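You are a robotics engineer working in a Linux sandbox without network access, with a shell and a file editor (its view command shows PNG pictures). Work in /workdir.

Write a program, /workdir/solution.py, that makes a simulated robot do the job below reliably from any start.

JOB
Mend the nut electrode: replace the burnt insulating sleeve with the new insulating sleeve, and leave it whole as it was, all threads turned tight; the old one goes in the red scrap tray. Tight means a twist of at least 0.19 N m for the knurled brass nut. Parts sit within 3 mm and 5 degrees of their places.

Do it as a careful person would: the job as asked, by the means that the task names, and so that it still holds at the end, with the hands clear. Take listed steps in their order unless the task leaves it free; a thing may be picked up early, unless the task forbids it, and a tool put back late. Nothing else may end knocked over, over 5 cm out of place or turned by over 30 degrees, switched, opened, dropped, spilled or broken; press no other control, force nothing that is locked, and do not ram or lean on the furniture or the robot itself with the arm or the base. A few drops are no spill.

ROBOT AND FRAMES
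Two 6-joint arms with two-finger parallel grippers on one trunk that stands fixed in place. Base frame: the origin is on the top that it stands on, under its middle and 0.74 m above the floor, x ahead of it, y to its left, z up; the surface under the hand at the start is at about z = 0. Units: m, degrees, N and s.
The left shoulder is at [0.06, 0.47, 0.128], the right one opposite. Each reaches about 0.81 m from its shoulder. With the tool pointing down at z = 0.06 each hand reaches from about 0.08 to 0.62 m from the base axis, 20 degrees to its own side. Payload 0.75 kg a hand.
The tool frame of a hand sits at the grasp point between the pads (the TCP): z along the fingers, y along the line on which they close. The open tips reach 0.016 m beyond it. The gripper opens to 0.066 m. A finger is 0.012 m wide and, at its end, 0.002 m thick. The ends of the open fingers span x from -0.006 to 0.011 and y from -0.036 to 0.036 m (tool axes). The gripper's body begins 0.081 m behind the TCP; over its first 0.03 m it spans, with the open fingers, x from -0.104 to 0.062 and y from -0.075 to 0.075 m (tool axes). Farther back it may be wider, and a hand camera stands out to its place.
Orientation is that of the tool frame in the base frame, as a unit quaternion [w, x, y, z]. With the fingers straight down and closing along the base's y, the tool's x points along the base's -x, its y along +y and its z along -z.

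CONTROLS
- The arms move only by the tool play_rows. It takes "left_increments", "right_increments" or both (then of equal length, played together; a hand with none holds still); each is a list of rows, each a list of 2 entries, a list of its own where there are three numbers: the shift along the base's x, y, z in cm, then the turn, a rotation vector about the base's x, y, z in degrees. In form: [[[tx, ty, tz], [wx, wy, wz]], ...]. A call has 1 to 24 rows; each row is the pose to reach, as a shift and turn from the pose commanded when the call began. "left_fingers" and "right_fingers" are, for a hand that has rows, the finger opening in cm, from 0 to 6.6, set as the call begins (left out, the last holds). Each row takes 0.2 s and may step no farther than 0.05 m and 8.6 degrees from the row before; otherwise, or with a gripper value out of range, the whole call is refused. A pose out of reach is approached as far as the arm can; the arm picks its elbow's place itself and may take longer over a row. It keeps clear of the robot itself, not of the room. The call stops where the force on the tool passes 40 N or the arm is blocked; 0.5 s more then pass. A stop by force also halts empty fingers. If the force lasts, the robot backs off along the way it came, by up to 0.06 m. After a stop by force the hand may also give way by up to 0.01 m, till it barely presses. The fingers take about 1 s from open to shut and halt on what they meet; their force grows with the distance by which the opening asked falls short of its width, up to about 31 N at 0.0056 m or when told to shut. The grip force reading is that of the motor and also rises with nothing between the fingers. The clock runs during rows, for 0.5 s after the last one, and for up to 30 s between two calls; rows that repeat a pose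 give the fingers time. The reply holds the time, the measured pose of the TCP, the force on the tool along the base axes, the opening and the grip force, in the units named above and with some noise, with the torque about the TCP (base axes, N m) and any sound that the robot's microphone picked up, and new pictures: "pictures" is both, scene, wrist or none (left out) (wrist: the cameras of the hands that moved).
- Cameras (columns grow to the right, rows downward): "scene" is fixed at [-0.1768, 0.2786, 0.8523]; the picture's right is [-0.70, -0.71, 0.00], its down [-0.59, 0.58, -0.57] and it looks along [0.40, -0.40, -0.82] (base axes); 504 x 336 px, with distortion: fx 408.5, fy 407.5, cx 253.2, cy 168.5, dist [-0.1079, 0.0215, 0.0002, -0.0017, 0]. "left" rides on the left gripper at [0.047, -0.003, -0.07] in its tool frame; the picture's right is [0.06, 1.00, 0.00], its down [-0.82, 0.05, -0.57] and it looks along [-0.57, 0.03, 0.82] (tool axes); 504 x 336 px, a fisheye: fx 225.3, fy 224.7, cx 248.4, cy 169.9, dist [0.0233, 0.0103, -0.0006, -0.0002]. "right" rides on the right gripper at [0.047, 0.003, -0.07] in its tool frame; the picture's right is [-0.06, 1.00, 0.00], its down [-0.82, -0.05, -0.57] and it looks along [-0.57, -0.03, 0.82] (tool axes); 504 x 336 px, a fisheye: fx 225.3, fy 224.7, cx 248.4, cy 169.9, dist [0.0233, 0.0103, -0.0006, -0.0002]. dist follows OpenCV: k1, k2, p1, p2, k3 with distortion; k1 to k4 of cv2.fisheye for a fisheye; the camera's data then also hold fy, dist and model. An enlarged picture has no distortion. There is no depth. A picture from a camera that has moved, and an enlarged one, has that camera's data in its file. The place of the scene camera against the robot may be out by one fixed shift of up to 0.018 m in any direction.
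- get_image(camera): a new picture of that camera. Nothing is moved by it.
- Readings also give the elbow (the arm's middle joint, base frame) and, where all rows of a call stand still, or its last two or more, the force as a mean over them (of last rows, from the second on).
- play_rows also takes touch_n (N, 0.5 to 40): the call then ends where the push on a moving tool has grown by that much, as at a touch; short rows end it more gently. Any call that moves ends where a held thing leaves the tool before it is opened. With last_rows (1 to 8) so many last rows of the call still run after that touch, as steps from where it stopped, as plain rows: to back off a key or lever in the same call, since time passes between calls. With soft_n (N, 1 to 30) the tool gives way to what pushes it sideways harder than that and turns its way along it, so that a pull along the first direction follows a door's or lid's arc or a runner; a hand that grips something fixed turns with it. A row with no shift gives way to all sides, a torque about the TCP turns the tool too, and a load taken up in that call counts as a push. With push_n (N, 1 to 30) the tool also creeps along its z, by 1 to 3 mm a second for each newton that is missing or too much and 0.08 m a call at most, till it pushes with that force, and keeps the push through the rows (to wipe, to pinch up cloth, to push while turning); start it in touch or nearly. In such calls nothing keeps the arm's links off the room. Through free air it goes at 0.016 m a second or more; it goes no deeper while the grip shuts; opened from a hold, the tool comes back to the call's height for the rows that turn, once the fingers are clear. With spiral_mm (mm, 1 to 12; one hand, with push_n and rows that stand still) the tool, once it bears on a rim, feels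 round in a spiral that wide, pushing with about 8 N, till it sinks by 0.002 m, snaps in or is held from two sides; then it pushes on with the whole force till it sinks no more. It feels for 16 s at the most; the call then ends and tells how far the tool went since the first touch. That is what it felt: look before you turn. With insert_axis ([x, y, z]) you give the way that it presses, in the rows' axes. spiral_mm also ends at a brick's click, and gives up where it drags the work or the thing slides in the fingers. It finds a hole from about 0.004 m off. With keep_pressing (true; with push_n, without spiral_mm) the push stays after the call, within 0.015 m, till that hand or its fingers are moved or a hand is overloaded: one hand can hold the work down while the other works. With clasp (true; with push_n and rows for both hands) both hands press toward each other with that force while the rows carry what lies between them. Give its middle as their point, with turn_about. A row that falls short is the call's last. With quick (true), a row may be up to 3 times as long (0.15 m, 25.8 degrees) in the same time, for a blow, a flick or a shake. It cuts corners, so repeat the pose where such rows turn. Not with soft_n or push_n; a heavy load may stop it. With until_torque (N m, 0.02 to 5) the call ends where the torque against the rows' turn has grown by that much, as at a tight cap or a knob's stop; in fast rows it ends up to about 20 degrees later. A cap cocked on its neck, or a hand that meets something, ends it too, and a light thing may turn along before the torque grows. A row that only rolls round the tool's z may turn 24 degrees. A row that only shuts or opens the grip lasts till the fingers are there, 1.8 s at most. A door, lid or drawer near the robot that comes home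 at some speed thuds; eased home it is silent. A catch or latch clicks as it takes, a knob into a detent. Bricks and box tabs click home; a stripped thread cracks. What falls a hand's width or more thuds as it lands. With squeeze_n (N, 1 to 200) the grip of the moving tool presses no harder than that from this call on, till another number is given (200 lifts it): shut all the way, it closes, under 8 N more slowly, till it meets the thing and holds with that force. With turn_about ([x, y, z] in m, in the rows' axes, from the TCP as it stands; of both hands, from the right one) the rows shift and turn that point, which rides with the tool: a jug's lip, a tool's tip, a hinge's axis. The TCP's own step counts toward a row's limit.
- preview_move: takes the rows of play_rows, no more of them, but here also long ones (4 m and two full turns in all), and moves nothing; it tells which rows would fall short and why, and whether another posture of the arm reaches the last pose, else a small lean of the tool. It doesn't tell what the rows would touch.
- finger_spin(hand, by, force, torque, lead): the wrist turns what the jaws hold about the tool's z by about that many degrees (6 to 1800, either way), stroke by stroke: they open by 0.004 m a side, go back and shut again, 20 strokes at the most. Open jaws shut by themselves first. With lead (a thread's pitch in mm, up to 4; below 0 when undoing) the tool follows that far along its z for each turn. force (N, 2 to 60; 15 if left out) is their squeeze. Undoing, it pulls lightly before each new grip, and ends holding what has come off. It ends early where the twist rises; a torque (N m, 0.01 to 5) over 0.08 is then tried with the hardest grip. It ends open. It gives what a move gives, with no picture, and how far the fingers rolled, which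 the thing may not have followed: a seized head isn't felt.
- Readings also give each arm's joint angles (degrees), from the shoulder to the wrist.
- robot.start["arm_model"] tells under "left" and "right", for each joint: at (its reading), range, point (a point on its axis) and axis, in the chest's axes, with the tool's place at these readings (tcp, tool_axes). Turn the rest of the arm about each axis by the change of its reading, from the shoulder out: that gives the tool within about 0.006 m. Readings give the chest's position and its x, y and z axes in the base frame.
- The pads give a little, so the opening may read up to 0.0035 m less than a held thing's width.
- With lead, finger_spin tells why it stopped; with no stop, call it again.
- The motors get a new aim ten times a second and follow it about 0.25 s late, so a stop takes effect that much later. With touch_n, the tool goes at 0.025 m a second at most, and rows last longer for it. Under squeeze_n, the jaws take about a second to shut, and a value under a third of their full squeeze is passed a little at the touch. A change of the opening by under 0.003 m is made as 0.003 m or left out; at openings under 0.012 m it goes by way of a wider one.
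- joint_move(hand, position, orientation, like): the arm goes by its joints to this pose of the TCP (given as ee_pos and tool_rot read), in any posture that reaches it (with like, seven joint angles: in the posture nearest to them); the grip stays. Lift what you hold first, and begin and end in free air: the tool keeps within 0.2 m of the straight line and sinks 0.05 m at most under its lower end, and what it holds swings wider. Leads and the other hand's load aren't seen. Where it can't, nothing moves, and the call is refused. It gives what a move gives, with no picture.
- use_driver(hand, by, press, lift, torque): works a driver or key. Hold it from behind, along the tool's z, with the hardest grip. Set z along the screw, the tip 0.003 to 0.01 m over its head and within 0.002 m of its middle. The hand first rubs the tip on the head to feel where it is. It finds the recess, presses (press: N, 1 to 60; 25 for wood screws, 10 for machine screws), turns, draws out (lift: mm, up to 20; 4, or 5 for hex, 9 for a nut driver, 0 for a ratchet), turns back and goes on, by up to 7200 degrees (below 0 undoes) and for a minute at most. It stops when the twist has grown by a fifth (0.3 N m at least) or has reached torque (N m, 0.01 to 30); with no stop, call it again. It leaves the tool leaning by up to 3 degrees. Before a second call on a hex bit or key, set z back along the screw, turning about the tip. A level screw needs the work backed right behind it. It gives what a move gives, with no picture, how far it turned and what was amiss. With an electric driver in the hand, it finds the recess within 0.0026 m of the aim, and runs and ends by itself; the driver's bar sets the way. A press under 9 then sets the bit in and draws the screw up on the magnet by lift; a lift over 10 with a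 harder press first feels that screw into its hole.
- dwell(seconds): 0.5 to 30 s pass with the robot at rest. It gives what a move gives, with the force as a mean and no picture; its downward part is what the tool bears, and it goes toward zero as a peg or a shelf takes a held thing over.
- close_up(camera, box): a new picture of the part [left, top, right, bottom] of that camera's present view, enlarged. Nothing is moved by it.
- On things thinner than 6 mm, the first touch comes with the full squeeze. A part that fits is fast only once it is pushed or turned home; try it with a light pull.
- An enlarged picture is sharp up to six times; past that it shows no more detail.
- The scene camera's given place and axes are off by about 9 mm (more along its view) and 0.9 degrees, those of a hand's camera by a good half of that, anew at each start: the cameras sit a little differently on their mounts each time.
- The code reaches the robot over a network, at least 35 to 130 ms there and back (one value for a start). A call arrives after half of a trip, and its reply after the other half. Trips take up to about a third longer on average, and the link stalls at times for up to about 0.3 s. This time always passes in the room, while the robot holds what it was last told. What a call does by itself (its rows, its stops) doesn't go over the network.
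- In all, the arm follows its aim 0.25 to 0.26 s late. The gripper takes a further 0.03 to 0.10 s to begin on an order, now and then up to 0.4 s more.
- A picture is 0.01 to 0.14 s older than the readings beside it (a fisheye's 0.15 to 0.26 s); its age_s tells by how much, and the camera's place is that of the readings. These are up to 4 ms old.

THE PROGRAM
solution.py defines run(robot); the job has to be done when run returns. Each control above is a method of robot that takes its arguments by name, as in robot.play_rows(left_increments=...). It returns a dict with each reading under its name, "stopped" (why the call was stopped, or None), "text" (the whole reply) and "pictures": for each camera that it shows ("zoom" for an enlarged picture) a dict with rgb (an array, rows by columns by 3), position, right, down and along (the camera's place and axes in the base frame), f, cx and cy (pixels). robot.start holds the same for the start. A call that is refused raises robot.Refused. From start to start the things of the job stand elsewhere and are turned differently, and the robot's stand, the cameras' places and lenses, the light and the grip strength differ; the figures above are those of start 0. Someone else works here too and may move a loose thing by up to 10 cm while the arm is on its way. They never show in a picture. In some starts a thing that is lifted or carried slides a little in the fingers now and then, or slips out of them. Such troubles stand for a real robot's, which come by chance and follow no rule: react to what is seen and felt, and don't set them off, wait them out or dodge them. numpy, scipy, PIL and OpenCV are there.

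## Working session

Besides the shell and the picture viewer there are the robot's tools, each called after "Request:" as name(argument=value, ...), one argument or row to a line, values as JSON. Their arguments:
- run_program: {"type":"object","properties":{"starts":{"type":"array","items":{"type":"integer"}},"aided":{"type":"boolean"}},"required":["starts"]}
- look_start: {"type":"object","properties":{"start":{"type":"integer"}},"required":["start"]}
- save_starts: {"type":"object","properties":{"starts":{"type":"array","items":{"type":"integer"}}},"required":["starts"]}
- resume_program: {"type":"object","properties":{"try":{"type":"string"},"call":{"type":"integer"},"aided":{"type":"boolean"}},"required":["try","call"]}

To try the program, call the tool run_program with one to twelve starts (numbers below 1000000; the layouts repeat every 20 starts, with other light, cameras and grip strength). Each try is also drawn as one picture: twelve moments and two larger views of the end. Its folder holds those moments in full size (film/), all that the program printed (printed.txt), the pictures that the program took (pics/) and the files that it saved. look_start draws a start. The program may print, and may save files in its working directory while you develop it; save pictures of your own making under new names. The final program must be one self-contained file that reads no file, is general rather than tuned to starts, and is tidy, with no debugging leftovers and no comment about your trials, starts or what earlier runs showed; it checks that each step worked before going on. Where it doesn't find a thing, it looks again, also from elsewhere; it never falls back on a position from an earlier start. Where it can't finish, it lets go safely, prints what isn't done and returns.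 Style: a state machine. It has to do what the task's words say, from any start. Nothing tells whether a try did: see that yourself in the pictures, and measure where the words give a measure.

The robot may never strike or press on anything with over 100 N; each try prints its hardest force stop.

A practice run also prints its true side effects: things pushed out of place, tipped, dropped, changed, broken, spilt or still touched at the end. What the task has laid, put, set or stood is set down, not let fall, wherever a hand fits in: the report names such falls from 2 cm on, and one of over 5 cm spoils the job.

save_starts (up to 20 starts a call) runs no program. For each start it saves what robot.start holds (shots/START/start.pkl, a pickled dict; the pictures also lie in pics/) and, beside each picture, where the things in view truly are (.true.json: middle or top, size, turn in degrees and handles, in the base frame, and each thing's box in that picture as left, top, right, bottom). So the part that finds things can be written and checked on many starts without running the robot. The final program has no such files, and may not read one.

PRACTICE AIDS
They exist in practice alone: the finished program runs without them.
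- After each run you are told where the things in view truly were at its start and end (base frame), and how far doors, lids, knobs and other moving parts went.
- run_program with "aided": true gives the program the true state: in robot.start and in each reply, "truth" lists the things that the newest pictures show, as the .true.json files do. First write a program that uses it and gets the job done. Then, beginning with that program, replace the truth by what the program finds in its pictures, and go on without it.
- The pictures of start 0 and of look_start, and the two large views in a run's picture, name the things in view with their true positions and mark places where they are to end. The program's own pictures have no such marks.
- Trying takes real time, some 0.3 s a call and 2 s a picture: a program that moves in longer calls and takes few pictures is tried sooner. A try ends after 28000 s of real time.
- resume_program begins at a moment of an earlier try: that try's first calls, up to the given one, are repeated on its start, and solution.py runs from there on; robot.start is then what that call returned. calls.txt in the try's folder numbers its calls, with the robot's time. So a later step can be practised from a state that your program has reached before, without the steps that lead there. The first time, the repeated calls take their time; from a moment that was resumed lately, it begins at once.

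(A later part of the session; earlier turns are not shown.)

```bash
cd /workdir && cat src/00_head.py src/10_shapes.py src/15_models.py
```

```text
"""Mend the nut electrode: take it apart, swap the burnt sleeve for the new one, and rebuild it.

Things are found by colour and measured by fitting their shapes to enlarged hand-camera pictures.
The electrode's base plate serves to calibrate each arm. A state machine picks the next step
from what is known to be where, and every step is checked by sight or by feel.
"""

import cv2
import numpy as np
from scipy.spatial import ConvexHull
from scipy.spatial.transform import Rotation

MM = 0.001
DEG = np.pi / 180
UP = np.array([0.0, 0.0, 1.0])


# ---------------------------------------------------------------- rigid motions

def frame(place=(0, 0, 0), axes=None):
    pose = np.eye(4)
    pose[:3, 3] = place
    if axes is not None:
        pose[:3, :3] = axes
    return pose


def turn(vector):
    return Rotation.from_rotvec(vector).as_matrix()


def turn_vector(axes):
    return Rotation.from_matrix(axes).as_rotvec()


def inverse(pose):
    return frame(-pose[:3, :3].T @ pose[:3, 3], pose[:3, :3].T)


def carry(pose, points):
    return np.asarray(points, float) @ pose[:3, :3].T + pose[:3, 3]


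def shifted(pose, shift):
    return frame(pose[:3, 3] + shift, pose[:3, :3])


def nudged(pose, step):
    """The pose after a shift and a turn about its own origin, both in the outer axes."""
    return frame(pose[:3, 3] + step[:3], turn(step[3:]) @ pose[:3, :3])


def step_between(start, end):
    return np.r_[end[:3, 3] - start[:3, 3], turn_vector(end[:3, :3] @ start[:3, :3].T)]


def unit(vectors):
    return vectors / (np.linalg.norm(vectors, axis=-1, keepdims=True) + 1e-12)


def swing(a, b):
    """The smallest rotation that takes direction a to direction b."""
    axis = np.cross(a, b)
    return turn(unit(axis) * np.arctan2(np.linalg.norm(axis), np.dot(a, b)))


def lean(pose):
    return np.arccos(np.clip(pose[2, 2], -1, 1))


def level(angle):
    """The level direction with this heading."""
    return np.array([np.cos(angle), np.sin(angle), 0.0])


def flat_distance(a, b):
    return np.linalg.norm((np.asarray(a) - b)[..., :2], axis=-1)


def circle(radius, count=12):
    angles = np.arange(count) * 2 * np.pi / count
    return radius * np.c_[np.cos(angles), np.sin(angles), np.zeros(count)]


def drum(radius, bottom, top):
    return np.vstack([circle(radius) + UP * z for z in (bottom, top)])

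# ---------------------------------------------------------------- solid shapes

class Lathe:
    """A solid of revolution. Its profile runs anticlockwise through (radius, height) in mm;
    a third entry of 0 marks a corner that shows no edge."""

    def __init__(self, profile, at=(0, 0)):
        self.a = np.array([p[:2] for p in profile], float) * MM
        self.b = np.roll(self.a, -1, axis=0)
        self.crisp = [p[0] > 0 and (len(p) < 3 or bool(p[2])) for p in profile]
        self.normal = unit((self.b - self.a)[:, ::-1] * [1, -1])
        self.at = np.array([at[0], at[1], 0.0]) * MM

    def outline(self, eye, spacing):
        """Points on its edges and silhouette, their tangents, and the way out of the solid."""
        eye = eye - self.at
        pieces = []
        for i, (a, b) in enumerate(zip(self.a, self.b)):
            if self.crisp[i]:
                count = max(16, int(2 * np.pi * a[0] / spacing))
                angle = np.arange(count) * 2 * np.pi / count
                radial = np.c_[np.cos(angle), np.sin(angle), np.zeros(count)]
                out = unit(self.normal[i] + self.normal[i - 1])
                pieces.append((radial * a[0] + UP * a[1], np.cross(UP, radial),
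                               radial * out[0] + UP * out[1]))
            nr, nz = self.normal[i]
            count = int(np.linalg.norm(b - a) / spacing)
            if nr > 0.3 and count:
                cosine = (nr * a[0] + nz * (a[1] - eye[2])) / (nr * np.hypot(*eye[:2]) + 1e-12)
                for side in (1, -1) if abs(cosine) < 1 else ():
                    angle = np.arctan2(eye[1], eye[0]) + side * np.arccos(cosine)
                    basis = np.array([[np.cos(angle), np.sin(angle), 0], UP])
                    along = (np.arange(count)[:, None] + 0.5) / count
                    pieces.append(((a + along * (b - a)) @ basis,
                                   np.tile(unit(b - a) @ basis, (count, 1)),
                                   np.tile(self.normal[i] @ basis, (count, 1))))
        points, tangents, outward = (np.vstack(p) for p in zip(*pieces))
        return points + self.at, tangents, outward

    def hides(self, eye, points):
        eye = eye - self.at
        ray = points - self.at - eye
        hidden = np.zeros(len(points), bool)
        flat2 = ray[:, 0] ** 2 + ray[:, 1] ** 2
        flat1 = ray[:, :2] @ eye[:2]
        flat0 = eye[:2] @ eye[:2]
        with np.errstate(all="ignore"):
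            for (r0, z0), (r1, z1) in zip(self.a, self.b):
                if abs(z1 - z0) < 1e-5:
                    t = (z0 - eye[2]) / ray[:, 2]
                    radius = np.sqrt(flat2 * t * t + 2 * flat1 * t + flat0)
                    hidden |= (t > 0) & (t < 1) & (radius >= min(r0, r1)) & (radius <= max(r0, r1))
                elif max(r0, r1) > 0:
                    slope = (r1 - r0) / (z1 - z0)
                    base, rate = r0 + slope * (eye[2] - z0), slope * ray[:, 2]
                    qa, qb, qc = flat2 - rate ** 2, flat1 - base * rate, flat0 - base ** 2
                    root = np.sqrt(qb * qb - qa * qc)
                    for t in ((-qb - root) / qa, (-qb + root) / qa):
                        z = eye[2] + t * ray[:, 2]
                        hidden |= (t > 0) & (t < 1) & (z >= min(z0, z1)) & (z <= max(z0, z1))
        return hidden


class Block:
    """A convex solid, given by its corners in mm and by the index pairs of the edges it shows.
    With a rounding it is that much bigger, and only its silhouette counts."""

    def __init__(self, corners, edges=(), rounding=0.0):
        self.corners = np.array(corners, float) * MM
        self.faces = ConvexHull(self.corners).equations
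        self.edges = edges
        self.rounding = rounding * MM

    def outline(self, eye, spacing):
        pieces = [(np.zeros((0, 3)),) * 3]
        for i, j in self.edges:
            a, b = self.corners[i], self.corners[j]
            touching = self.faces[np.abs(self.faces @ np.r_[(a + b) / 2, 1]) < 1e-6]
            out = unit(touching[:, :3].sum(0))
            if self.rounding:
                facing = touching @ np.r_[eye, 1] > 0
                if facing.all() or not facing.any():
                    continue
                grazed = unit(np.cross(b - a, eye - a))
                out = grazed * np.sign(grazed @ out)
            count = max(2, int(np.linalg.norm(b - a) / spacing))
            along = 0.05 + 0.9 * (np.arange(count)[:, None] + 0.5) / count
            pieces.append((a + along * (b - a) + out * self.rounding,
                           np.tile(unit(b - a), (count, 1)), np.tile(out, (count, 1))))
        return tuple(np.vstack(p) for p in zip(*pieces))

    def hides(self, eye, points):
        start = self.faces @ np.r_[eye, 1]
        rate = (points - eye) @ self.faces[:, :3].T
        with np.errstate(all="ignore"):
            t = -start / rate
        enter = np.where(rate < 0, t, 0).max(1)
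        leave = np.where(rate >= 0, t, 1).min(1)
        return np.maximum(enter, 0) < np.minimum(leave, 1)


def prism(polygon, bottom, top, levels=(0, 1), rounding=0.0):
    n = len(polygon)
    corners = [(x, y, z) for z in (bottom, top) for x, y in polygon]
    edges = [(k * n + i, k * n + (i + 1) % n) for k in levels for i in range(n)]
    return Block(corners, edges, rounding)


def hexagon(radius, start, at=(0, 0)):
    angles = (start + 60 * np.arange(6)) * DEG
    return np.c_[np.cos(angles), np.sin(angles)] * radius + at


def rectangle(x, y):
    return [(x, y), (-x, y), (-x, -y), (x, -y)]


# ---------------------------------------------------------------- the things of the job (mm)

def base_shapes():
    shapes = [prism(rectangle(42.4, 57.5), 2.5, 10.3, rounding=2.5),
              prism(hexagon(25.9, 0), 12, 25.4, levels=(1,)),
              Lathe([(0, 25.4), (19.9, 25.4, 0), (19.9, 50.1), (16.7, 50.1, 0), (16.7, 69), (15.7, 70, 0),
                     (10.6, 70, 0), (9.8, 69.2), (9.8, 50, 0), (0, 50)])]
    for at in rectangle(34, 49):
        shapes += [Lathe([(0, 12), (4.73, 12, 0), (4.73, 14.9), (4, 15.4, 0), (0, 15.4)], at),
                   prism(hexagon(2.26, 0, at), 14.4, 15.42, levels=(1,))]
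    return shapes


def finger_shapes(opening):
    corners = np.array([(8.7, 0, 16.4), (-1.2, 0, 16.4), (8.7, 1.5, 16.4), (15.3, 20.7, -22),
                        (-15.3, 3.9, -22), (15.3, 3.9, -22), (-1.2, 1.5, 16.4), (-15.3, 19, -22)])
    corners[:, 1] += opening / MM / 2
    return [Block(corners * [1, side, 1], [(0, 1), (0, 2), (2, 3), (1, 4)]) for side in (1, -1)]


def hand_points(opening):
    """Points on the underside of the fingers, the camera and the gripper's body (tool frame)."""
    half = opening / MM / 2
    fingers = [(x, side * (half + y), z) for side in (1, -1) for z, width, y in
               ((16, 8, 2), (-3, 12, 12), (-22, 15, 21), (-50, 20, 32)) for x in (-width, width)]
    camera = [(x, y, -60) for x in (40, 65) for y in (-22, 0, 22)]
    body = [(x, y, -81) for x in np.linspace(-104, 62, 8) for y in np.linspace(-75, 75, 7)]
    return np.array(fingers + camera + body) * MM


BASE = base_shapes()
BODY_TOP = 70 * MM
HOLDER_FLOOR = 4 * MM
THREAD_PITCH = 1.5 * MM
THREAD_LENGTH = 6 * MM

RING = [(14.1, 1.2, 0), (14.8, 0), (25.2, 0, 0), (26.15, 1), (26.15, 12.1), (25.2, 13.1, 0), (15.1, 13.1),
        (14.1, 12.1, 0)]
NUT = [(16.9, 1.6), (18.2, 0, 0), (21.2, 0, 0), (22.25, 1), (22.3, 18.6, 0), (21.55, 20), (14.95, 20.1),
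       (14.2, 19.2, 0), (14.2, 13.5, 0), (16.9, 13.5, 0)]
HEAD = [(9.9, 0), (16.35, 1), (16.35, 3.25), (13.6, 3.25, 0), (13.6, 33.2), (12.75, 34.1), (5.8, 34.1),
        (5.5, 33.3, 0), (5.5, 25, 0), (9.9, 25, 0)]
PIN = [(0, 0), (5, 0, 0), (6.05, 1.1), (6.05, 19.8, 0), (9, 19.8), (9, 25.35), (4.5, 25.35, 0), (4.5, 49.7, 0),
       (2, 55.9), (0, 55.9)]
NEW_SLEEVE = [(6.4, 0, 0), (9.07, 0.5), (9.07, 37), (7.2, 37.8), (6.4, 37.3, 0)]
OLD_SLEEVE = [(6.4, 0, 0), (9, 0.5), (9, 37.2), (8.2, 38, 0), (7.1, 38, 0), (6.35, 37.3)]
HOLDER = [(0, 0), (22, 0), (22, 4), (16, 4), (16, 20.6), (6.7, 20.6), (6.7, 4, 0), (0, 4)]
TRAY = [(0, 0), (72, 0), (72, 30), (70, 30), (70, 4), (0, 4)]


class Thing:
    """A loose, roughly round thing. A part of the electrode also has (in mm) the height of its seat,
    the height above its foot for the fingertips, its width there, and the depth of any knurl."""

    def __init__(self, name, colour, profile, seat=0, tip=0, width=0, knurl=0):
        self.name, self.colour = name, colour
        self.shapes = [Lathe(profile)]
        self.radius, self.height = self.shapes[0].a.max(0)
        self.seat, self.tip, self.width, self.knurl = seat * MM, tip * MM, width * MM, knurl * MM
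        self.pose = None

    def outline(self, margin=0.0):
        return drum(self.radius + margin, 0, self.height)
```

```bash
cd /workdir && cat src/20_vision.py src/25_scan.py
```

```text
# ---------------------------------------------------------------- pictures and model fitting

class View:
    """A picture with its lens model and the camera's pose as the robot reads it."""

    def __init__(self, picture):
        self.rgb = np.asarray(picture["rgb"])
        self.size = np.array(self.rgb.shape[1::-1])
        self.f = np.array([picture["f"], picture.get("fy", picture["f"])], float)
        self.centre = np.array([picture["cx"], picture["cy"]], float)
        self.model = picture.get("model")
        self.dist = np.array(picture.get("dist", ()), float)
        u, _, v = np.linalg.svd(np.array([picture[k] for k in ("right", "down", "along")]).T)
        self.pose = frame(picture["position"], u @ v)
        smooth = cv2.GaussianBlur(self.rgb.astype(np.float32), (0, 0), 0.7)
        red, green, blue = np.log(smooth + 25).transpose(2, 0, 1)
        self.tones = np.dstack([(red + green + blue) / 3, red - blue, 2 * green - red - blue])

    def project(self, points):
        points = np.atleast_2d(points)
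        if self.model == "fisheye":
            radius = np.hypot(points[:, 0], points[:, 1]) + 1e-12
            angle = np.arctan2(radius, points[:, 2])
            bent = angle * np.polyval(np.r_[self.dist[::-1], 1], angle ** 2)
            flat = points[:, :2] * (bent / radius)[:, None]
        else:
            flat = points[:, :2] / np.maximum(points[:, 2:], 1e-4)
            if self.model == "radial":
                square = (flat ** 2).sum(1, keepdims=True)
                flat = flat * (1 + self.dist[0] * square + self.dist[1] * square ** 2)
        return flat * self.f + self.centre

    def rays(self, pixels):
        flat = (np.atleast_2d(pixels) - self.centre) / self.f
        bent = np.linalg.norm(flat, axis=1, keepdims=True) + 1e-12
        factors = {"fisheye": self.dist, "radial": self.dist[:2]}.get(self.model, np.zeros(1))
        plain = bent
        for _ in range(8):
            plain = bent / np.polyval(np.r_[factors[::-1], 1], plain ** 2)
        angle = plain if self.model == "fisheye" else np.arctan(plain)
        return np.c_[flat / bent * np.sin(angle), np.cos(angle)]

    def inside(self, pixels, margin=0):
        return ((pixels >= margin) & (pixels <= self.size - 1 - margin)).all(-1)

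    def sample(self, image, pixels):
        pixels = pixels.astype(np.float32)
        return cv2.remap(image, pixels[..., 0], pixels[..., 1], cv2.INTER_LINEAR,
                         borderMode=cv2.BORDER_REPLICATE)


def hidden_by(solids, points):
    """Which points (camera frame) lie behind any of the (shapes, pose) solids."""
    hidden = np.zeros(len(points), bool)
    for shapes, pose in solids:
        back = inverse(pose)
        local = carry(back, points)
        for shape in shapes:
            hidden |= shape.hides(back[:3, 3], local)
    return hidden


def visible_edges(view, shapes, pose, others, gap=5):
    """The model's visible edge points in the camera frame, with their pixels and normals."""
    spacing = max(gap * np.linalg.norm(pose[:3, 3]) / view.f[0], 0.5 * MM)
    eye = inverse(pose)[:3, 3]
    points, tangents, outward = (np.vstack(p) for p in zip(*(s.outline(eye, spacing) for s in shapes)))
    probes = carry(pose, points + outward * 0.1 * MM)
    points, tangents = carry(pose, points), tangents @ pose[:3, :3].T
    pixels = view.project(points)
    seen = view.inside(pixels, 4) & (points[:, 2] > 0.01)
    seen[seen] = ~hidden_by([(shapes, pose)] + list(others), probes[seen])
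    along = unit(view.project(points + tangents * 0.01 * MM) - pixels)
    return points[seen], pixels[seen], along[seen, ::-1] * [1, -1], seen


def edge_offsets(view, pixels, normals, reach):
    """For each point, the offset along its normal of the likeliest edge, and that edge's strength."""
    steps = np.arange(-reach - 1.5, reach + 1.6, 0.5)
    lines = pixels[:, None] + steps[None, :, None] * normals[:, None]
    side = (normals[:, ::-1] * [1, -1])[:, None]
    tones = sum(view.sample(view.tones, lines + k * side) for k in (-1.5, 0, 1.5)) / 3
    slope = np.linalg.norm(tones[:, 2:] - tones[:, :-2], axis=2)
    before, middle, after = slope[:, :-2], slope[:, 1:-1], slope[:, 2:]
    steps = steps[2:-2]
    peak = (middle >= before) & (middle > after)
    score = peak * np.sqrt(middle) * np.exp(-(steps / reach) ** 2)
    at = np.arange(len(pixels)), score.argmax(1)
    shift = 0.25 * (after[at] - before[at]) / (2 * middle[at] - before[at] - after[at] + 1e-9)
    return steps[at[1]] + np.clip(shift, -0.25, 0.25), middle[at] * peak[at]


def best_shift(view, pixels, normals, reach):
    """The shift in pixels that lays the model's edges best on the picture's, and how well."""
    shrink = max(1.0, reach / 14)
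    tones = cv2.GaussianBlur(view.tones, (0, 0), 0.7 * shrink)
    across, down = (cv2.Sobel(tones, cv2.CV_32F, *d, scale=shrink / 8) for d in ((1, 0), (0, 1)))
    xx, xy, yy = (across ** 2).sum(2), (across * down).sum(2), (down ** 2).sum(2)
    field = np.dstack([xx - yy, 2 * xy]) / (xx + yy + 0.02 ** 2)[..., None]
    steps = np.arange(-reach, reach + 0.1, shrink)
    shifts = np.dstack(np.meshgrid(steps, steps)).reshape(-1, 2)
    places = pixels[:, None] + shifts[None]
    doubled = np.c_[normals[:, 0] ** 2 - normals[:, 1] ** 2, 2 * normals[:, 0] * normals[:, 1]]
    scores = ((view.sample(field, places) * doubled[:, None]).sum(2) * view.inside(places)).mean(0)
    return shifts[scores.argmax()], scores.max()


def spread(shift, tilt, axes=np.eye(3)):
    """The information matrix of a pose known to these shifts and turns along the given axes."""
    scaled = np.kron(np.eye(2), axes) / np.r_[np.ones(3) * shift, np.ones(3) * tilt]
    return scaled @ scaled.T


def pixel_jacobian(view, points, normals, origin):
    here = view.project(points)
    rate = np.stack([((view.project(points + 1e-6 * e) - here) * normals).sum(1) / 1e-6
                     for e in np.eye(3)], axis=1)
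    return np.c_[rate, np.cross(points - origin, rate)]


class Fit:
    """A fitted pose, the share of the model's edges that were found, and what they tell of it."""

    def __init__(self, pose, support=0.0, information=np.zeros((6, 6))):
        self.pose, self.support, self.information = pose, support, information


def best_of(fits):
    return max(fits, key=lambda fit: fit.support)


def fit_model(view, shapes, guess, trust, others=(), search=0.0, start=None, riders=(), knurl=0.0):
    """Fit a model's edges to a picture. Poses are in the camera frame, and trust is the information
    matrix of the guess. The others may hide the model, and so may the riders, which sit on it."""

    def edges(pose):
        return visible_edges(view, shapes, pose, list(others) + [(s, pose @ at) for s, at in riders])

    pose = guess if start is None else start
    scale = view.f[0] / np.linalg.norm(pose[:3, 3])
    if search * scale > 3:
        points, pixels, normals, _ = edges(pose)
        if len(points) < 15:
            return Fit(guess)
        shift, _ = best_shift(view, pixels, normals, search * scale)
        middle = points.mean(0)
        ray = view.rays(view.project(middle) + shift)[0]
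        pose = shifted(pose, ray * np.linalg.norm(middle) - middle)
    slack = max(1.2, knurl * scale)
    for reach in np.maximum([10, 7, 5, 4, 3, 2.5, 2, 2], 1.67 * slack):
        points, pixels, normals, _ = edges(pose)
        if len(points) < 15:
            return Fit(guess)
        offsets, strength = edge_offsets(view, pixels, normals, reach)
        jacobian = pixel_jacobian(view, points, normals, pose[:3, 3])
        clear = strength ** 2 / (strength ** 2 + 0.04 ** 2) / (0.5 * reach) ** 2
        pull = trust @ step_between(pose, guess)
        step = np.zeros(6)
        for _ in range(4):
            weights = clear / (1 + ((offsets - jacobian @ step) / (0.35 * reach)) ** 2) ** 2
            information = jacobian.T * weights @ jacobian
            step = np.linalg.solve(information + trust, jacobian.T * weights @ offsets + pull)
        pose = nudged(pose, step)
    found = (np.abs(offsets - jacobian @ step) < slack) & (strength > 0.015)
    return Fit(pose, float(found.mean()), information)


# ---------------------------------------------------------------- colours

COLOURS = {
    "table": lambda light, warm, green: (np.hypot(warm, green) < 0.045) & (light > -1.1),
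    "blue": lambda light, warm, green: (warm < -0.4) & (light > -1.4),
    "grey": lambda light, warm, green: (warm > -0.42) & (warm < -0.16) & (light > -0.8),
    "white": lambda light, warm, green: (warm > -0.25) & (warm < -0.06) & (light > 0),
    "black": lambda light, warm, green: (np.abs(warm) < 0.4) & (light < -0.6),
    "brass": lambda light, warm, green: (warm > 0.35) & (green > 0.45 * warm),
    "orange": lambda light, warm, green: (warm > 0.35) & (green > 0.05 * warm) & (green < 0.45 * warm),
    "copper": lambda light, warm, green: (warm > 0.35) & (green < 0.05 * warm) & (green > -0.5 * warm),
    "red": lambda light, warm, green: (warm > 0.5) & (green < -0.5 * warm),
}


def log_level(value):
    """The logarithm of a pixel value, with the camera's flattening of highlights undone."""
    return np.log(value + 6) + 1.2e-5 * np.maximum(value - 170, 0) ** 2


class Blob:
    """A patch of one colour: its pixels' rays from the camera, and how much bare table borders it."""

    def __init__(self, eye, rays, pixel_angle, bordered):
        self.eye, self.rays, self.pixel_angle, self.bordered = eye, rays, pixel_angle, bordered

    def points(self, height):
        return self.eye + self.rays * (height - self.eye[2]) / self.rays[:, 2:]

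    def area(self, height):
        return ((self.points(height) - self.eye) ** 2).sum() * self.pixel_angle ** 2

    def rectangle(self, height):
        """The middle of the smallest rectangle round it, its sides, and the heading of the longer."""
        middle, sides, angle = cv2.minAreaRect(self.points(height)[:, :2].astype(np.float32))
        return np.r_[middle, 0], np.sort(sides), (angle + 90 * (sides[1] > sides[0])) * DEG


class Scan:
    """A whole picture from a hand camera, with its colours taken relative to the table's.
    If the table's tint is not known yet, it is taken from the table just before the robot."""

    def __init__(self, view, camera, tint=None):
        self.view, self.camera = view, camera
        pixels = np.dstack(np.meshgrid(*map(np.arange, view.size)))
        self.rays = (view.rays(pixels.reshape(-1, 2)) @ camera[:3, :3].T).reshape(view.rgb.shape)
        self.downward = self.rays[..., 2] < -0.4
        red, green, blue = log_level(cv2.GaussianBlur(view.rgb.astype(np.float32), (0, 0), 0.8)).transpose(2, 0, 1)
        tints, light = np.dstack([red - blue, green - blue]), (red + green + blue) / 3
        lit = self.downward & (light > log_level(60)) & (red < log_level(250))
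        if tint is None:
            ahead = camera[0, 3] - camera[2, 3] * self.rays[..., 0] / np.minimum(self.rays[..., 2], -0.4)
            tint = np.median(tints[lit & (self.rays[..., 2] < -0.85) & (ahead > 0.02) & (ahead < 0.22)], axis=0)
        self.tint = tint
        plain = lit & (np.linalg.norm(tints - tint, axis=2) < 0.04)
        red, green = (c - np.minimum(blue + t, log_level(255)) for c, t in zip((red, green), tint))
        self.shades = light - np.median(light[plain] if plain.any() else light), red, 2 * green - red

    def mask(self, colour):
        mask = COLOURS[colour](*self.shades) & self.downward
        return cv2.morphologyEx(mask.astype(np.uint8), cv2.MORPH_OPEN, np.ones((3, 3), np.uint8))

    def blobs(self, colour):
        table = self.mask("table") > 0
        joined = cv2.morphologyEx(self.mask(colour), cv2.MORPH_CLOSE, np.ones((5, 5), np.uint8))
        count, labels, stats, _ = cv2.connectedComponentsWithStats(joined)
        for label in np.flatnonzero(stats[1:, cv2.CC_STAT_AREA] >= 20) + 1:
            patch = (labels == label).astype(np.uint8)
            near, far = (cv2.dilate(patch, np.ones((n, n), np.uint8)) for n in (9, 17))
            border = far > near
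            yield Blob(self.camera[:3, 3], self.rays[patch > 0], 1 / self.view.f[0],
                       table[border].mean() if border.any() else 0.0)

    def shows(self, colour, points):
        """Which of these places have that colour."""
        pixels = self.view.project(carry(inverse(self.camera), points))
        column, row = np.clip(pixels.round(), 0, self.view.size - 1).astype(int).T
        return (self.mask(colour)[row, column] > 0) & self.view.inside(pixels)
```

```bash
cd /workdir && cat src/30_chain.py src/40_arm.py src/50_bench.py
```

```text
# ---------------------------------------------------------------- kinematics

def read_pose(reading, side):
    w, x, y, z = reading[side + "_tool_rot"]
    return frame(reading[side + "_ee_pos"], Rotation.from_quat([x, y, z, w]).as_matrix())


class Chain:
    """The six moving joints of one arm, in radians."""

    def __init__(self, start, side):
        model = start["arm_model"][side]
        self.moving = [i for i, (low, high) in enumerate(model["range"]) if high > low]
        chest = frame(start["chest position"], np.array(start["chest axes"]).T)
        self.zero = np.array(model["at"])[self.moving] * DEG
        self.limits = np.array(model["range"])[self.moving] * DEG
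        self.points = carry(chest, np.array(model["point"])[self.moving])
        self.axes = unit(np.array(model["axis"])[self.moving]) @ chest[:3, :3].T
        u, _, v = np.linalg.svd(np.array(model["tool_axes"]).T)
        self.tool = chest @ frame(model["tcp"], u @ v)
        self.shoulder = self.points[1]

    @property
    def handed(self):
        """1 if the last joint counts anticlockwise, seen from behind the tool; else -1."""
        return -np.sign(self.axes[5] @ self.tool[:3, 2])

    def forward(self, joints):
        """The tool's pose and its Jacobian."""
        rotations = Rotation.from_rotvec(self.axes * (joints - self.zero)[:, None]).as_matrix()
        pose, points, axes = np.eye(4), [], []
        for rotation, point, axis in zip(rotations, self.points, self.axes):
            points.append(carry(pose, point))
            axes.append(pose[:3, :3] @ axis)
            pose = pose @ frame(point - rotation @ point, rotation)
        pose = pose @ self.tool
        return pose, np.c_[np.cross(axes, pose[:3, 3] - np.array(points)), axes].T

    def pose(self, joints):
        return self.forward(joints)[0]

    def solve(self, pose, joints):
        """The joints near the given ones that put the tool there, or None."""
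        for _ in range(60):
            here, jacobian = self.forward(joints)
            error = step_between(here, pose)
            if np.abs(error).max() < 1e-6:
                return joints
            step = np.linalg.solve(jacobian.T @ jacobian + 1e-6 * np.eye(6), jacobian.T @ error)
            joints = joints + step / max(1.0, np.abs(step).max() / 0.4)
            joints[2] = max(joints[2], self.limits[2, 0])
        return None

    def best_joints(self, pose, joints):
        """The joints that agree best with a rounded pose reading and rounded joint readings."""
        weights = np.r_[[1 / (0.02 * MM)] * 3, [1 / (0.04 * DEG)] * 9]
        best = joints
        for _ in range(2):
            here, jacobian = self.forward(best)
            best = best + np.linalg.lstsq(np.vstack([jacobian, np.eye(6)]) * weights[:, None],
                                          np.r_[step_between(here, pose), joints - best] * weights)[0]
        return best


# ---------------------------------------------------------------- arms

SIDES = ("left", "right")


class Trouble(Exception):
    """A step did not work."""


class Missing(Trouble):
    def __init__(self, thing):
        super().__init__(f"the {thing.name} isn't where it should be")
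        self.thing = thing


def pointing_down(place, yaw):
    """The tool pose with the fingers down and the hand camera looking along this heading."""
    return frame(place, turn(UP * yaw) @ np.diag([-1.0, 1.0, -1.0]))


def heading(tool):
    return np.arctan2(-tool[1, 0], -tool[0, 0])


class Calibration:
    """A Kalman filter for each arm's joint offsets and camera mount and the electrode's place."""

    def __init__(self):
        arm = np.r_[np.array([1, 0.7, 0.7, 3, 3, 3]) * DEG, [4 * MM] * 3, [0.4 * DEG] * 3]
        self.state = np.zeros(27)
        self.covariance = np.diag(np.r_[arm, arm, 0.03, 0.03, 20 * DEG] ** 2)

    @property
    def electrode(self):
        return frame(np.r_[self.state[24:26], 0], turn(UP * self.state[26]))

    def suppose(self, electrode):
        """Take this for the electrode's pose, unless that has been measured already."""
        if self.covariance[26, 26] > (10 * DEG) ** 2:
            self.state[24:] = *electrode[:2, 3], np.arctan2(electrode[1, 0], electrode[0, 0])

    def loosen(self, slot):
        """Allow for the change of an arm's offsets with posture and load."""
        self.covariance[slot:slot + 6, slot:slot + 6] += np.eye(6) * (0.02 * DEG) ** 2

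    def linearise(self, predict):
        """The pose that predict() gives, and its Jacobian by the state."""
        pose, state, columns = predict(), self.state, []
        for nudge in np.eye(len(state)) * 1e-6:
            self.state = state + nudge
            columns.append(step_between(pose, predict()) / 1e-6)
        self.state = state
        return pose, np.array(columns).T

    def update(self, predict, fit):
        floor = np.linalg.inv(spread(0.1 * MM, 0.04 * DEG))
        noise = np.linalg.inv(fit.information / 9 + spread(0.1, 1)) + floor
        before = self.state
        for _ in range(3):
            pose, jacobian = self.linearise(predict)
            gain = self.covariance @ jacobian.T @ np.linalg.inv(
                jacobian @ self.covariance @ jacobian.T + noise)
            self.state = before + gain @ (step_between(pose, fit.pose) + jacobian @ (self.state - before))
        self.covariance = self.covariance - gain @ jacobian @ self.covariance


class Arm:
    """One arm, moved in true coordinates, with its joints' friction allowed for."""

    def __init__(self, robot, side, calibration):
        self.robot, self.side, self.calibration = robot, side, calibration
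        self.slot = 12 * SIDES.index(side)
        self.chain = Chain(robot.start, side)
        self.lens = View(robot.start["pictures"][side])
        self.given_mount = inverse(read_pose(robot.start, side)) @ self.lens.pose
        self.joints = self.chain.zero
        self.take(robot.start)
        self.aim, self.adrift = self.joints, True
        self.way = np.zeros(6)
        self.extra = np.zeros(6)

    def take(self, reply):
        near = np.array(reply[self.side + "_joint angles"])[self.chain.moving] * DEG
        self.joints = self.chain.best_joints(read_pose(reply, self.side), near)
        self.opening = reply[self.side + "_gripper_width"]
        self.push = reply[self.side + "_wrist_force"][2]
        self.twist = reply[self.side + "_torque"][2]

    @property
    def offsets(self):
        return self.calibration.state[self.slot:self.slot + 6]

    @property
    def mount(self):
        error = self.calibration.state[self.slot + 6:self.slot + 12]
        return self.given_mount @ frame(error[:3], turn(error[3:]))

    @property
    def tool(self):
        return self.chain.pose(self.joints + self.offsets)

    @property
    def camera(self):
        return self.tool @ self.mount

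    @property
    def rolled(self):
        return self.aim[5] * self.chain.handed

    def reach(self, places):
        return flat_distance(places, self.chain.shoulder)

    def outward(self, place):
        """The heading from the shoulder to a place, which leaves the wrist unturned there."""
        way = place - self.chain.shoulder
        return np.arctan2(way[1], way[0])

    def joints_for(self, pose):
        """The joint readings that truly put the tool there, or None if it is out of reach."""
        seed = self.chain.zero.copy()
        turned = self.outward(pose[:3, 3]) - self.outward(self.chain.tool[:3, 3])
        seed[0] += turned * self.chain.axes[0, 2]
        here, jacobian = self.chain.forward(seed)
        seed[5] += step_between(here, pose)[3:] @ jacobian[3:, 5]
        joints = self.chain.solve(pose, seed)
        if joints is None:
            return None
        joints = (joints - self.offsets + np.pi) % (2 * np.pi) - np.pi
        spare = np.array([3, 3, 12, 3, 2, 3]) * DEG
        low, high = self.chain.limits.T
        return joints if (joints > low + spare).all() and (joints < high - spare).all() else None

    def play(self, aims, fingers=None, **options):
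        """Command these joint aims, one to a row."""
        for first in range(0, len(aims), 24):
            part = aims[first:first + 24]
            origin = self.chain.pose(self.aim)
            steps = [step_between(origin, self.chain.pose(aim)) for aim in part]
            options[self.side + "_increments"] = [[(s[:3] * 100).tolist(), (s[3:] / DEG).tolist()]
                                                  for s in steps]
            if fingers is not None:
                options[self.side + "_fingers"] = fingers * 100
            reply = self.robot.play_rows(**options)
            self.take(reply)
            self.aim = part[-1]
            if reply["stopped"] or "out of reach" in reply["text"]:
                self.aim, self.adrift = self.joints, True
                raise Trouble(f"the {self.side} hand was stopped: {reply['stopped'] or 'out of reach'}")

    def anchor(self):
        """Make the commanded pose a known one. In free air only."""
        pose = self.chain.pose(self.joints)
        x, y, z, w = Rotation.from_matrix(pose[:3, :3]).as_quat()
        self.aim, self.adrift = self.joints, False
        self.take(self.robot.joint_move(hand=self.side, position=pose[:3, 3].tolist(),
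                                        orientation=[w, x, y, z]))

    def lag(self, joints, way):
        """How far each joint's aim has to lie beyond its place when it turns this way (+1 or -1)."""
        reach = np.linalg.norm((self.chain.pose(joints)[:3, 3] - self.chain.shoulder)[:2])
        sag = np.array([0, 0.33 - 3.0 * reach, -0.5, 0, 0, 0])
        friction = np.array([0.25, 0.18 + reach, 0.48, 0.08, 0.12, 0.3])
        return (sag + friction * way) * DEG

    def learn(self, share=1.0):
        """Note how far the joints rest from where the lag puts them. In free air only."""
        extra = np.clip(self.aim - self.joints - self.lag(self.joints, self.way), -1.5 * DEG, 1.5 * DEG)
        self.extra = self.extra + share * (extra - self.extra)

    def follow(self, path, **options):
        """Go through these joint readings, one to a row."""
        held, aims = self.joints, []
        for joints in path:
            step = np.where(np.abs(joints - held) > 0.03 * DEG, joints - held, 0)
            way = np.where(step != 0, np.sign(step), self.way)
            self.extra = self.extra * np.where(way != self.way, [0.4, 0.4, 1, 0.4, 1, 0.4], 1)
            self.way, held = way, held + step
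            aims.append(held + self.lag(held, way) + self.extra)
        self.play(aims + aims[-1:], **options)

    def sweep(self, joints, **options):
        """Turn all joints evenly to these readings, through free air."""
        start = self.joints
        poses = [self.chain.pose(q) for q in np.linspace(start, joints, 9)]
        steps = np.array([step_between(a, b) for a, b in zip(poses, poses[1:])])
        count = int(1 + 8 * np.linalg.norm(steps.reshape(-1, 2, 3) / [[0.025], [5.5 * DEG]], axis=2).max())
        shares = np.arange(1, count + 1) / count
        shares = shares - 0.3 * np.sin(2 * np.pi * shares) / (2 * np.pi)
        self.follow(start + np.outer(shares, joints - start), **options)
        self.learn()

    def move(self, goal, **options):
        joints = self.joints_for(goal)
        if joints is None:
            raise Trouble(f"the {self.side} hand can't reach {goal[:3, 3].round(3)}")
        self.sweep(joints, **options)

    def step(self, goal, point, rise):
        """Rise or sink a little, and steer a point of the tool onto the upright line through its goal.
        The joints stick and jump, so small errors are left alone. Returns which joints moved."""
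        tool, jacobian = self.chain.forward(self.joints + self.offsets)
        here, before = carry(tool, point), self.joints
        jacobian[:3] += np.cross(jacobian[3:].T, here - tool[:3, 3]).T
        axes = np.kron(np.eye(2), turn(-UP * self.outward(here)))
        error = axes @ np.r_[carry(goal, point) - here, step_between(tool, goal)[3:]]
        error *= np.abs(error) > np.r_[0.5 * MM, 0.5 * MM, 0, 0.8 * DEG, 0.8 * DEG, 2.5 * DEG]
        error = np.r_[0.8 * error[:2], rise, 0.6 * error[3:]]
        used = np.ones(6, bool)
        if not error[[1, 3]].any():
            used[[0, 3]], self.way[[0, 3]], self.extra[[0, 3]] = False, 0, 0
        weights = 1 / np.r_[0.2 * MM, 0.2 * MM, 0.5 * MM, 0.5 * DEG, 0.5 * DEG, 1.5 * DEG]
        worth_reversing = np.array([0.12, 0.3, 0.1, 0.05, 0, 1]) * DEG
        for _ in range(3):
            change = np.linalg.lstsq(axes @ jacobian * used * weights[:, None], error * weights)[0]
            used &= (change * self.way > 0) | (np.abs(change) > worth_reversing)
        self.follow([self.joints + change * used])
        return (self.joints - before) * self.way > 0.05 * DEG

    def glide(self, goal, point, stride=4 * MM, force=5.0):
        """Go up or down to a tool pose in short steered steps. False if something is in the way."""
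        target = carry(goal, point)
        sense = np.sign(target[2] - carry(self.tool, point)[2])
        pushes, short = [-2.0 * sense], 0.0
        for _ in range(60):
            height = carry(self.tool, point)[2]
            left = (target[2] - height) * sense
            if left < 0.8 * MM:
                return True
            wanted = min(left, stride) + short
            moved = self.step(goal, point, wanted * sense)
            made = (carry(self.tool, point)[2] - height) * sense
            resisted = (np.median(pushes[-3:]) - self.push) * sense
            if resisted > force and made < 0.7 * wanted or wanted - made > 8 * MM:
                return False
            if resisted < 0.5 * force:
                self.learn(np.where(moved, 0.4, 1.0))
                pushes.append(self.push)
                short = 0.0
            else:
                short = np.clip(wanted - made, 0.0, 3 * MM)
        return False

    def settle(self, goal, point, within=0.7 * MM):
        """Steer a point of the tool to its goal nearby, in free air."""
        for _ in range(5):
            miss = carry(goal, point) - carry(self.tool, point)
            rise = miss[2] * (abs(miss[2]) > 2 * MM)
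            if np.linalg.norm(miss[:2]) < within and not rise:
                return
            self.learn(np.where(self.step(goal, point, rise), 0.4, 1.0))

    def wiggle(self, radius):
        """Swing the wrist round in a spiral, so that what it presses on a rim finds the hole."""
        shares = np.arange(1, 21) / 20
        swings = np.zeros((20, 6))
        swings[:, 3:5] = (radius * shares * np.array([np.cos(6 * np.pi * shares), np.sin(6 * np.pi * shares)])).T
        self.play(list(self.aim + swings) + [self.aim] * 2)

    def roll(self, angle, **options):
        """Turn the last joint alone, anticlockwise from above, so that the tool keeps its axis."""
        count = int(1 + abs(angle) / (21 * DEG))
        steps = np.arange(1, count + 1)[:, None] / count * np.r_[np.zeros(5), angle * self.chain.handed]
        self.way[5] = np.sign(steps[-1, 5])
        self.play(list(self.aim + steps) + [self.aim + steps[-1]], **options)

    def grip(self, opening, **options):
        self.play([self.aim] * 2, opening, **options)

# ---------------------------------------------------------------- what is where

CELL = 5 * MM
TABLE_CORNER = np.array([-0.1, -0.6])
TABLE_CELLS = np.dstack(np.mgrid[:160, :240, :1][..., 0]) * CELL + np.r_[TABLE_CORNER, 0]
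TRUNK = [(0, 0, 0.055, 0.06), (0, 0, 0.03, 1.0)]
MARGIN = 20 * MM


class Bench:
    """What is known of the things on the table, and of the room between them."""

    def __init__(self):
        self.calibration = Calibration()
        self.old = Thing("burnt sleeve", "black", OLD_SLEEVE, seat=50, tip=26, width=17)
        self.new = Thing("new sleeve", "orange", NEW_SLEEVE, seat=50, tip=26, width=17)
        self.pin = Thing("guide pin", "black", PIN, seat=68, tip=35, width=7.5)
        self.head = Thing("copper head", "copper", HEAD, seat=70, tip=18, width=26)
        self.nut = Thing("brass nut", "brass", NUT, seat=60, tip=5, width=43, knurl=0.4)
        self.ring = Thing("spatter ring", "white", RING, seat=80, tip=4, width=50.5)
        self.holder = Thing("pin holder", "grey", HOLDER)
        self.tray = Thing("scrap tray", "red", TRAY)
        self.mended = [self.new, self.pin, self.head, self.nut, self.ring]
        self.stack = [self.old] + self.mended[1:]
        self.things = [self.tray, self.holder, self.old] + self.mended
        self.bare = np.zeros(TABLE_CELLS.shape[:2], bool)
        self.room = np.zeros(self.bare.shape)

    def axis(self, height=0.0):
        return self.calibration.electrode[:3, 3] + UP * height

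    def pose_of(self, thing):
        return frame(self.axis(thing.seat)) if thing in self.stack else thing.pose

    def placed(self, but=None):
        """The things whose places are known, each with its pose."""
        poses = [(thing, self.pose_of(thing)) for thing in self.things if thing is not but]
        return [(thing, pose) for thing, pose in poses if pose is not None]

    def top(self):
        return max([BODY_TOP] + [part.seat + part.height for part in self.stack])

    def posts(self, but=None):
        """Upright cylinders (x, y, radius, top) that hold all known obstacles."""
        posts = TRUNK + [(*self.axis()[:2], 0.02, BODY_TOP)]
        posts += [(*carry(self.calibration.electrode, (0, y, 0))[:2], 0.055, 0.015) for y in (-0.028, 0.028)]
        for thing, pose in self.placed(but):
            points = carry(pose, thing.outline())
            middle = points.mean(0)
            posts.append((*middle[:2], flat_distance(points, middle).max(), points[:, 2].max()))
        return np.array(posts)

    def note_table(self, scan):
        """Add the bare table in a picture to the map, and find each cell's distance from the large
        areas that are neither bare nor known."""
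        self.bare |= scan.shows("table", TABLE_CELLS.reshape(-1, 3)).reshape(self.bare.shape)
        unknown = ~self.bare
        for x, y, radius, _ in self.posts():
            unknown &= flat_distance(TABLE_CELLS, (x, y, 0)) > radius
        disc = cv2.getStructuringElement(cv2.MORPH_ELLIPSE, (13, 13))
        unknown = cv2.morphologyEx(unknown.astype(np.uint8), cv2.MORPH_OPEN, disc)
        outside, inside = (cv2.distanceTransform(m, cv2.DIST_L2, 5) for m in (1 - unknown, unknown))
        self.room = np.clip(outside - inside, -30, 60) * CELL

    def room_at(self, points):
        cells = np.clip((points[..., :2] - TABLE_CORNER) / CELL + 0.5, 0, np.array(self.room.shape) - 1).astype(int)
        return self.room[cells[..., 0], cells[..., 1]]

    def gaps(self, points, posts):
        """The points' least distance from each post, and from the unknown areas. What stands on
        those is taken to lean back like the leaflet."""
        beside = flat_distance(points[:, None, :2], posts[:, :2]) - posts[:, 2]
        above = points[:, 2:] - posts[:, 3]
        apart = np.hypot(np.maximum(beside, 0), np.maximum(above, 0)) + np.minimum(np.maximum(beside, above), 0)
        return np.r_[apart.min(0), 0.9 * (self.room_at(points) + 0.5 * points[:, 2]).min()]

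    def free_spot(self, arm, near):
        """A bare spot for a part, in easy reach, with room for the hand, as near to a place as may be."""
        cells = TABLE_CELLS[cv2.erode(self.bare.astype(np.uint8), np.ones((13, 13), np.uint8)) > 0]
        if not len(cells):
            raise Trouble("no bare table is known")
        posts = self.posts()
        beside = flat_distance(cells[:, None, :2], posts[:, :2]) - posts[:, 2]
        wanted = np.interp(posts[:, 3], [0.015, 0.04, 0.065, 0.09], [0.045, 0.065, 0.07, 0.11])
        reach = arm.reach(cells)
        lacks = np.c_[wanted - beside, 0.09 - self.room_at(cells), 0.25 - reach, reach - 0.49, 0.04 - cells[:, 0]]
        return cells[np.argmin(flat_distance(cells, near) + 10 * np.maximum(lacks, 0).sum(1))]
```

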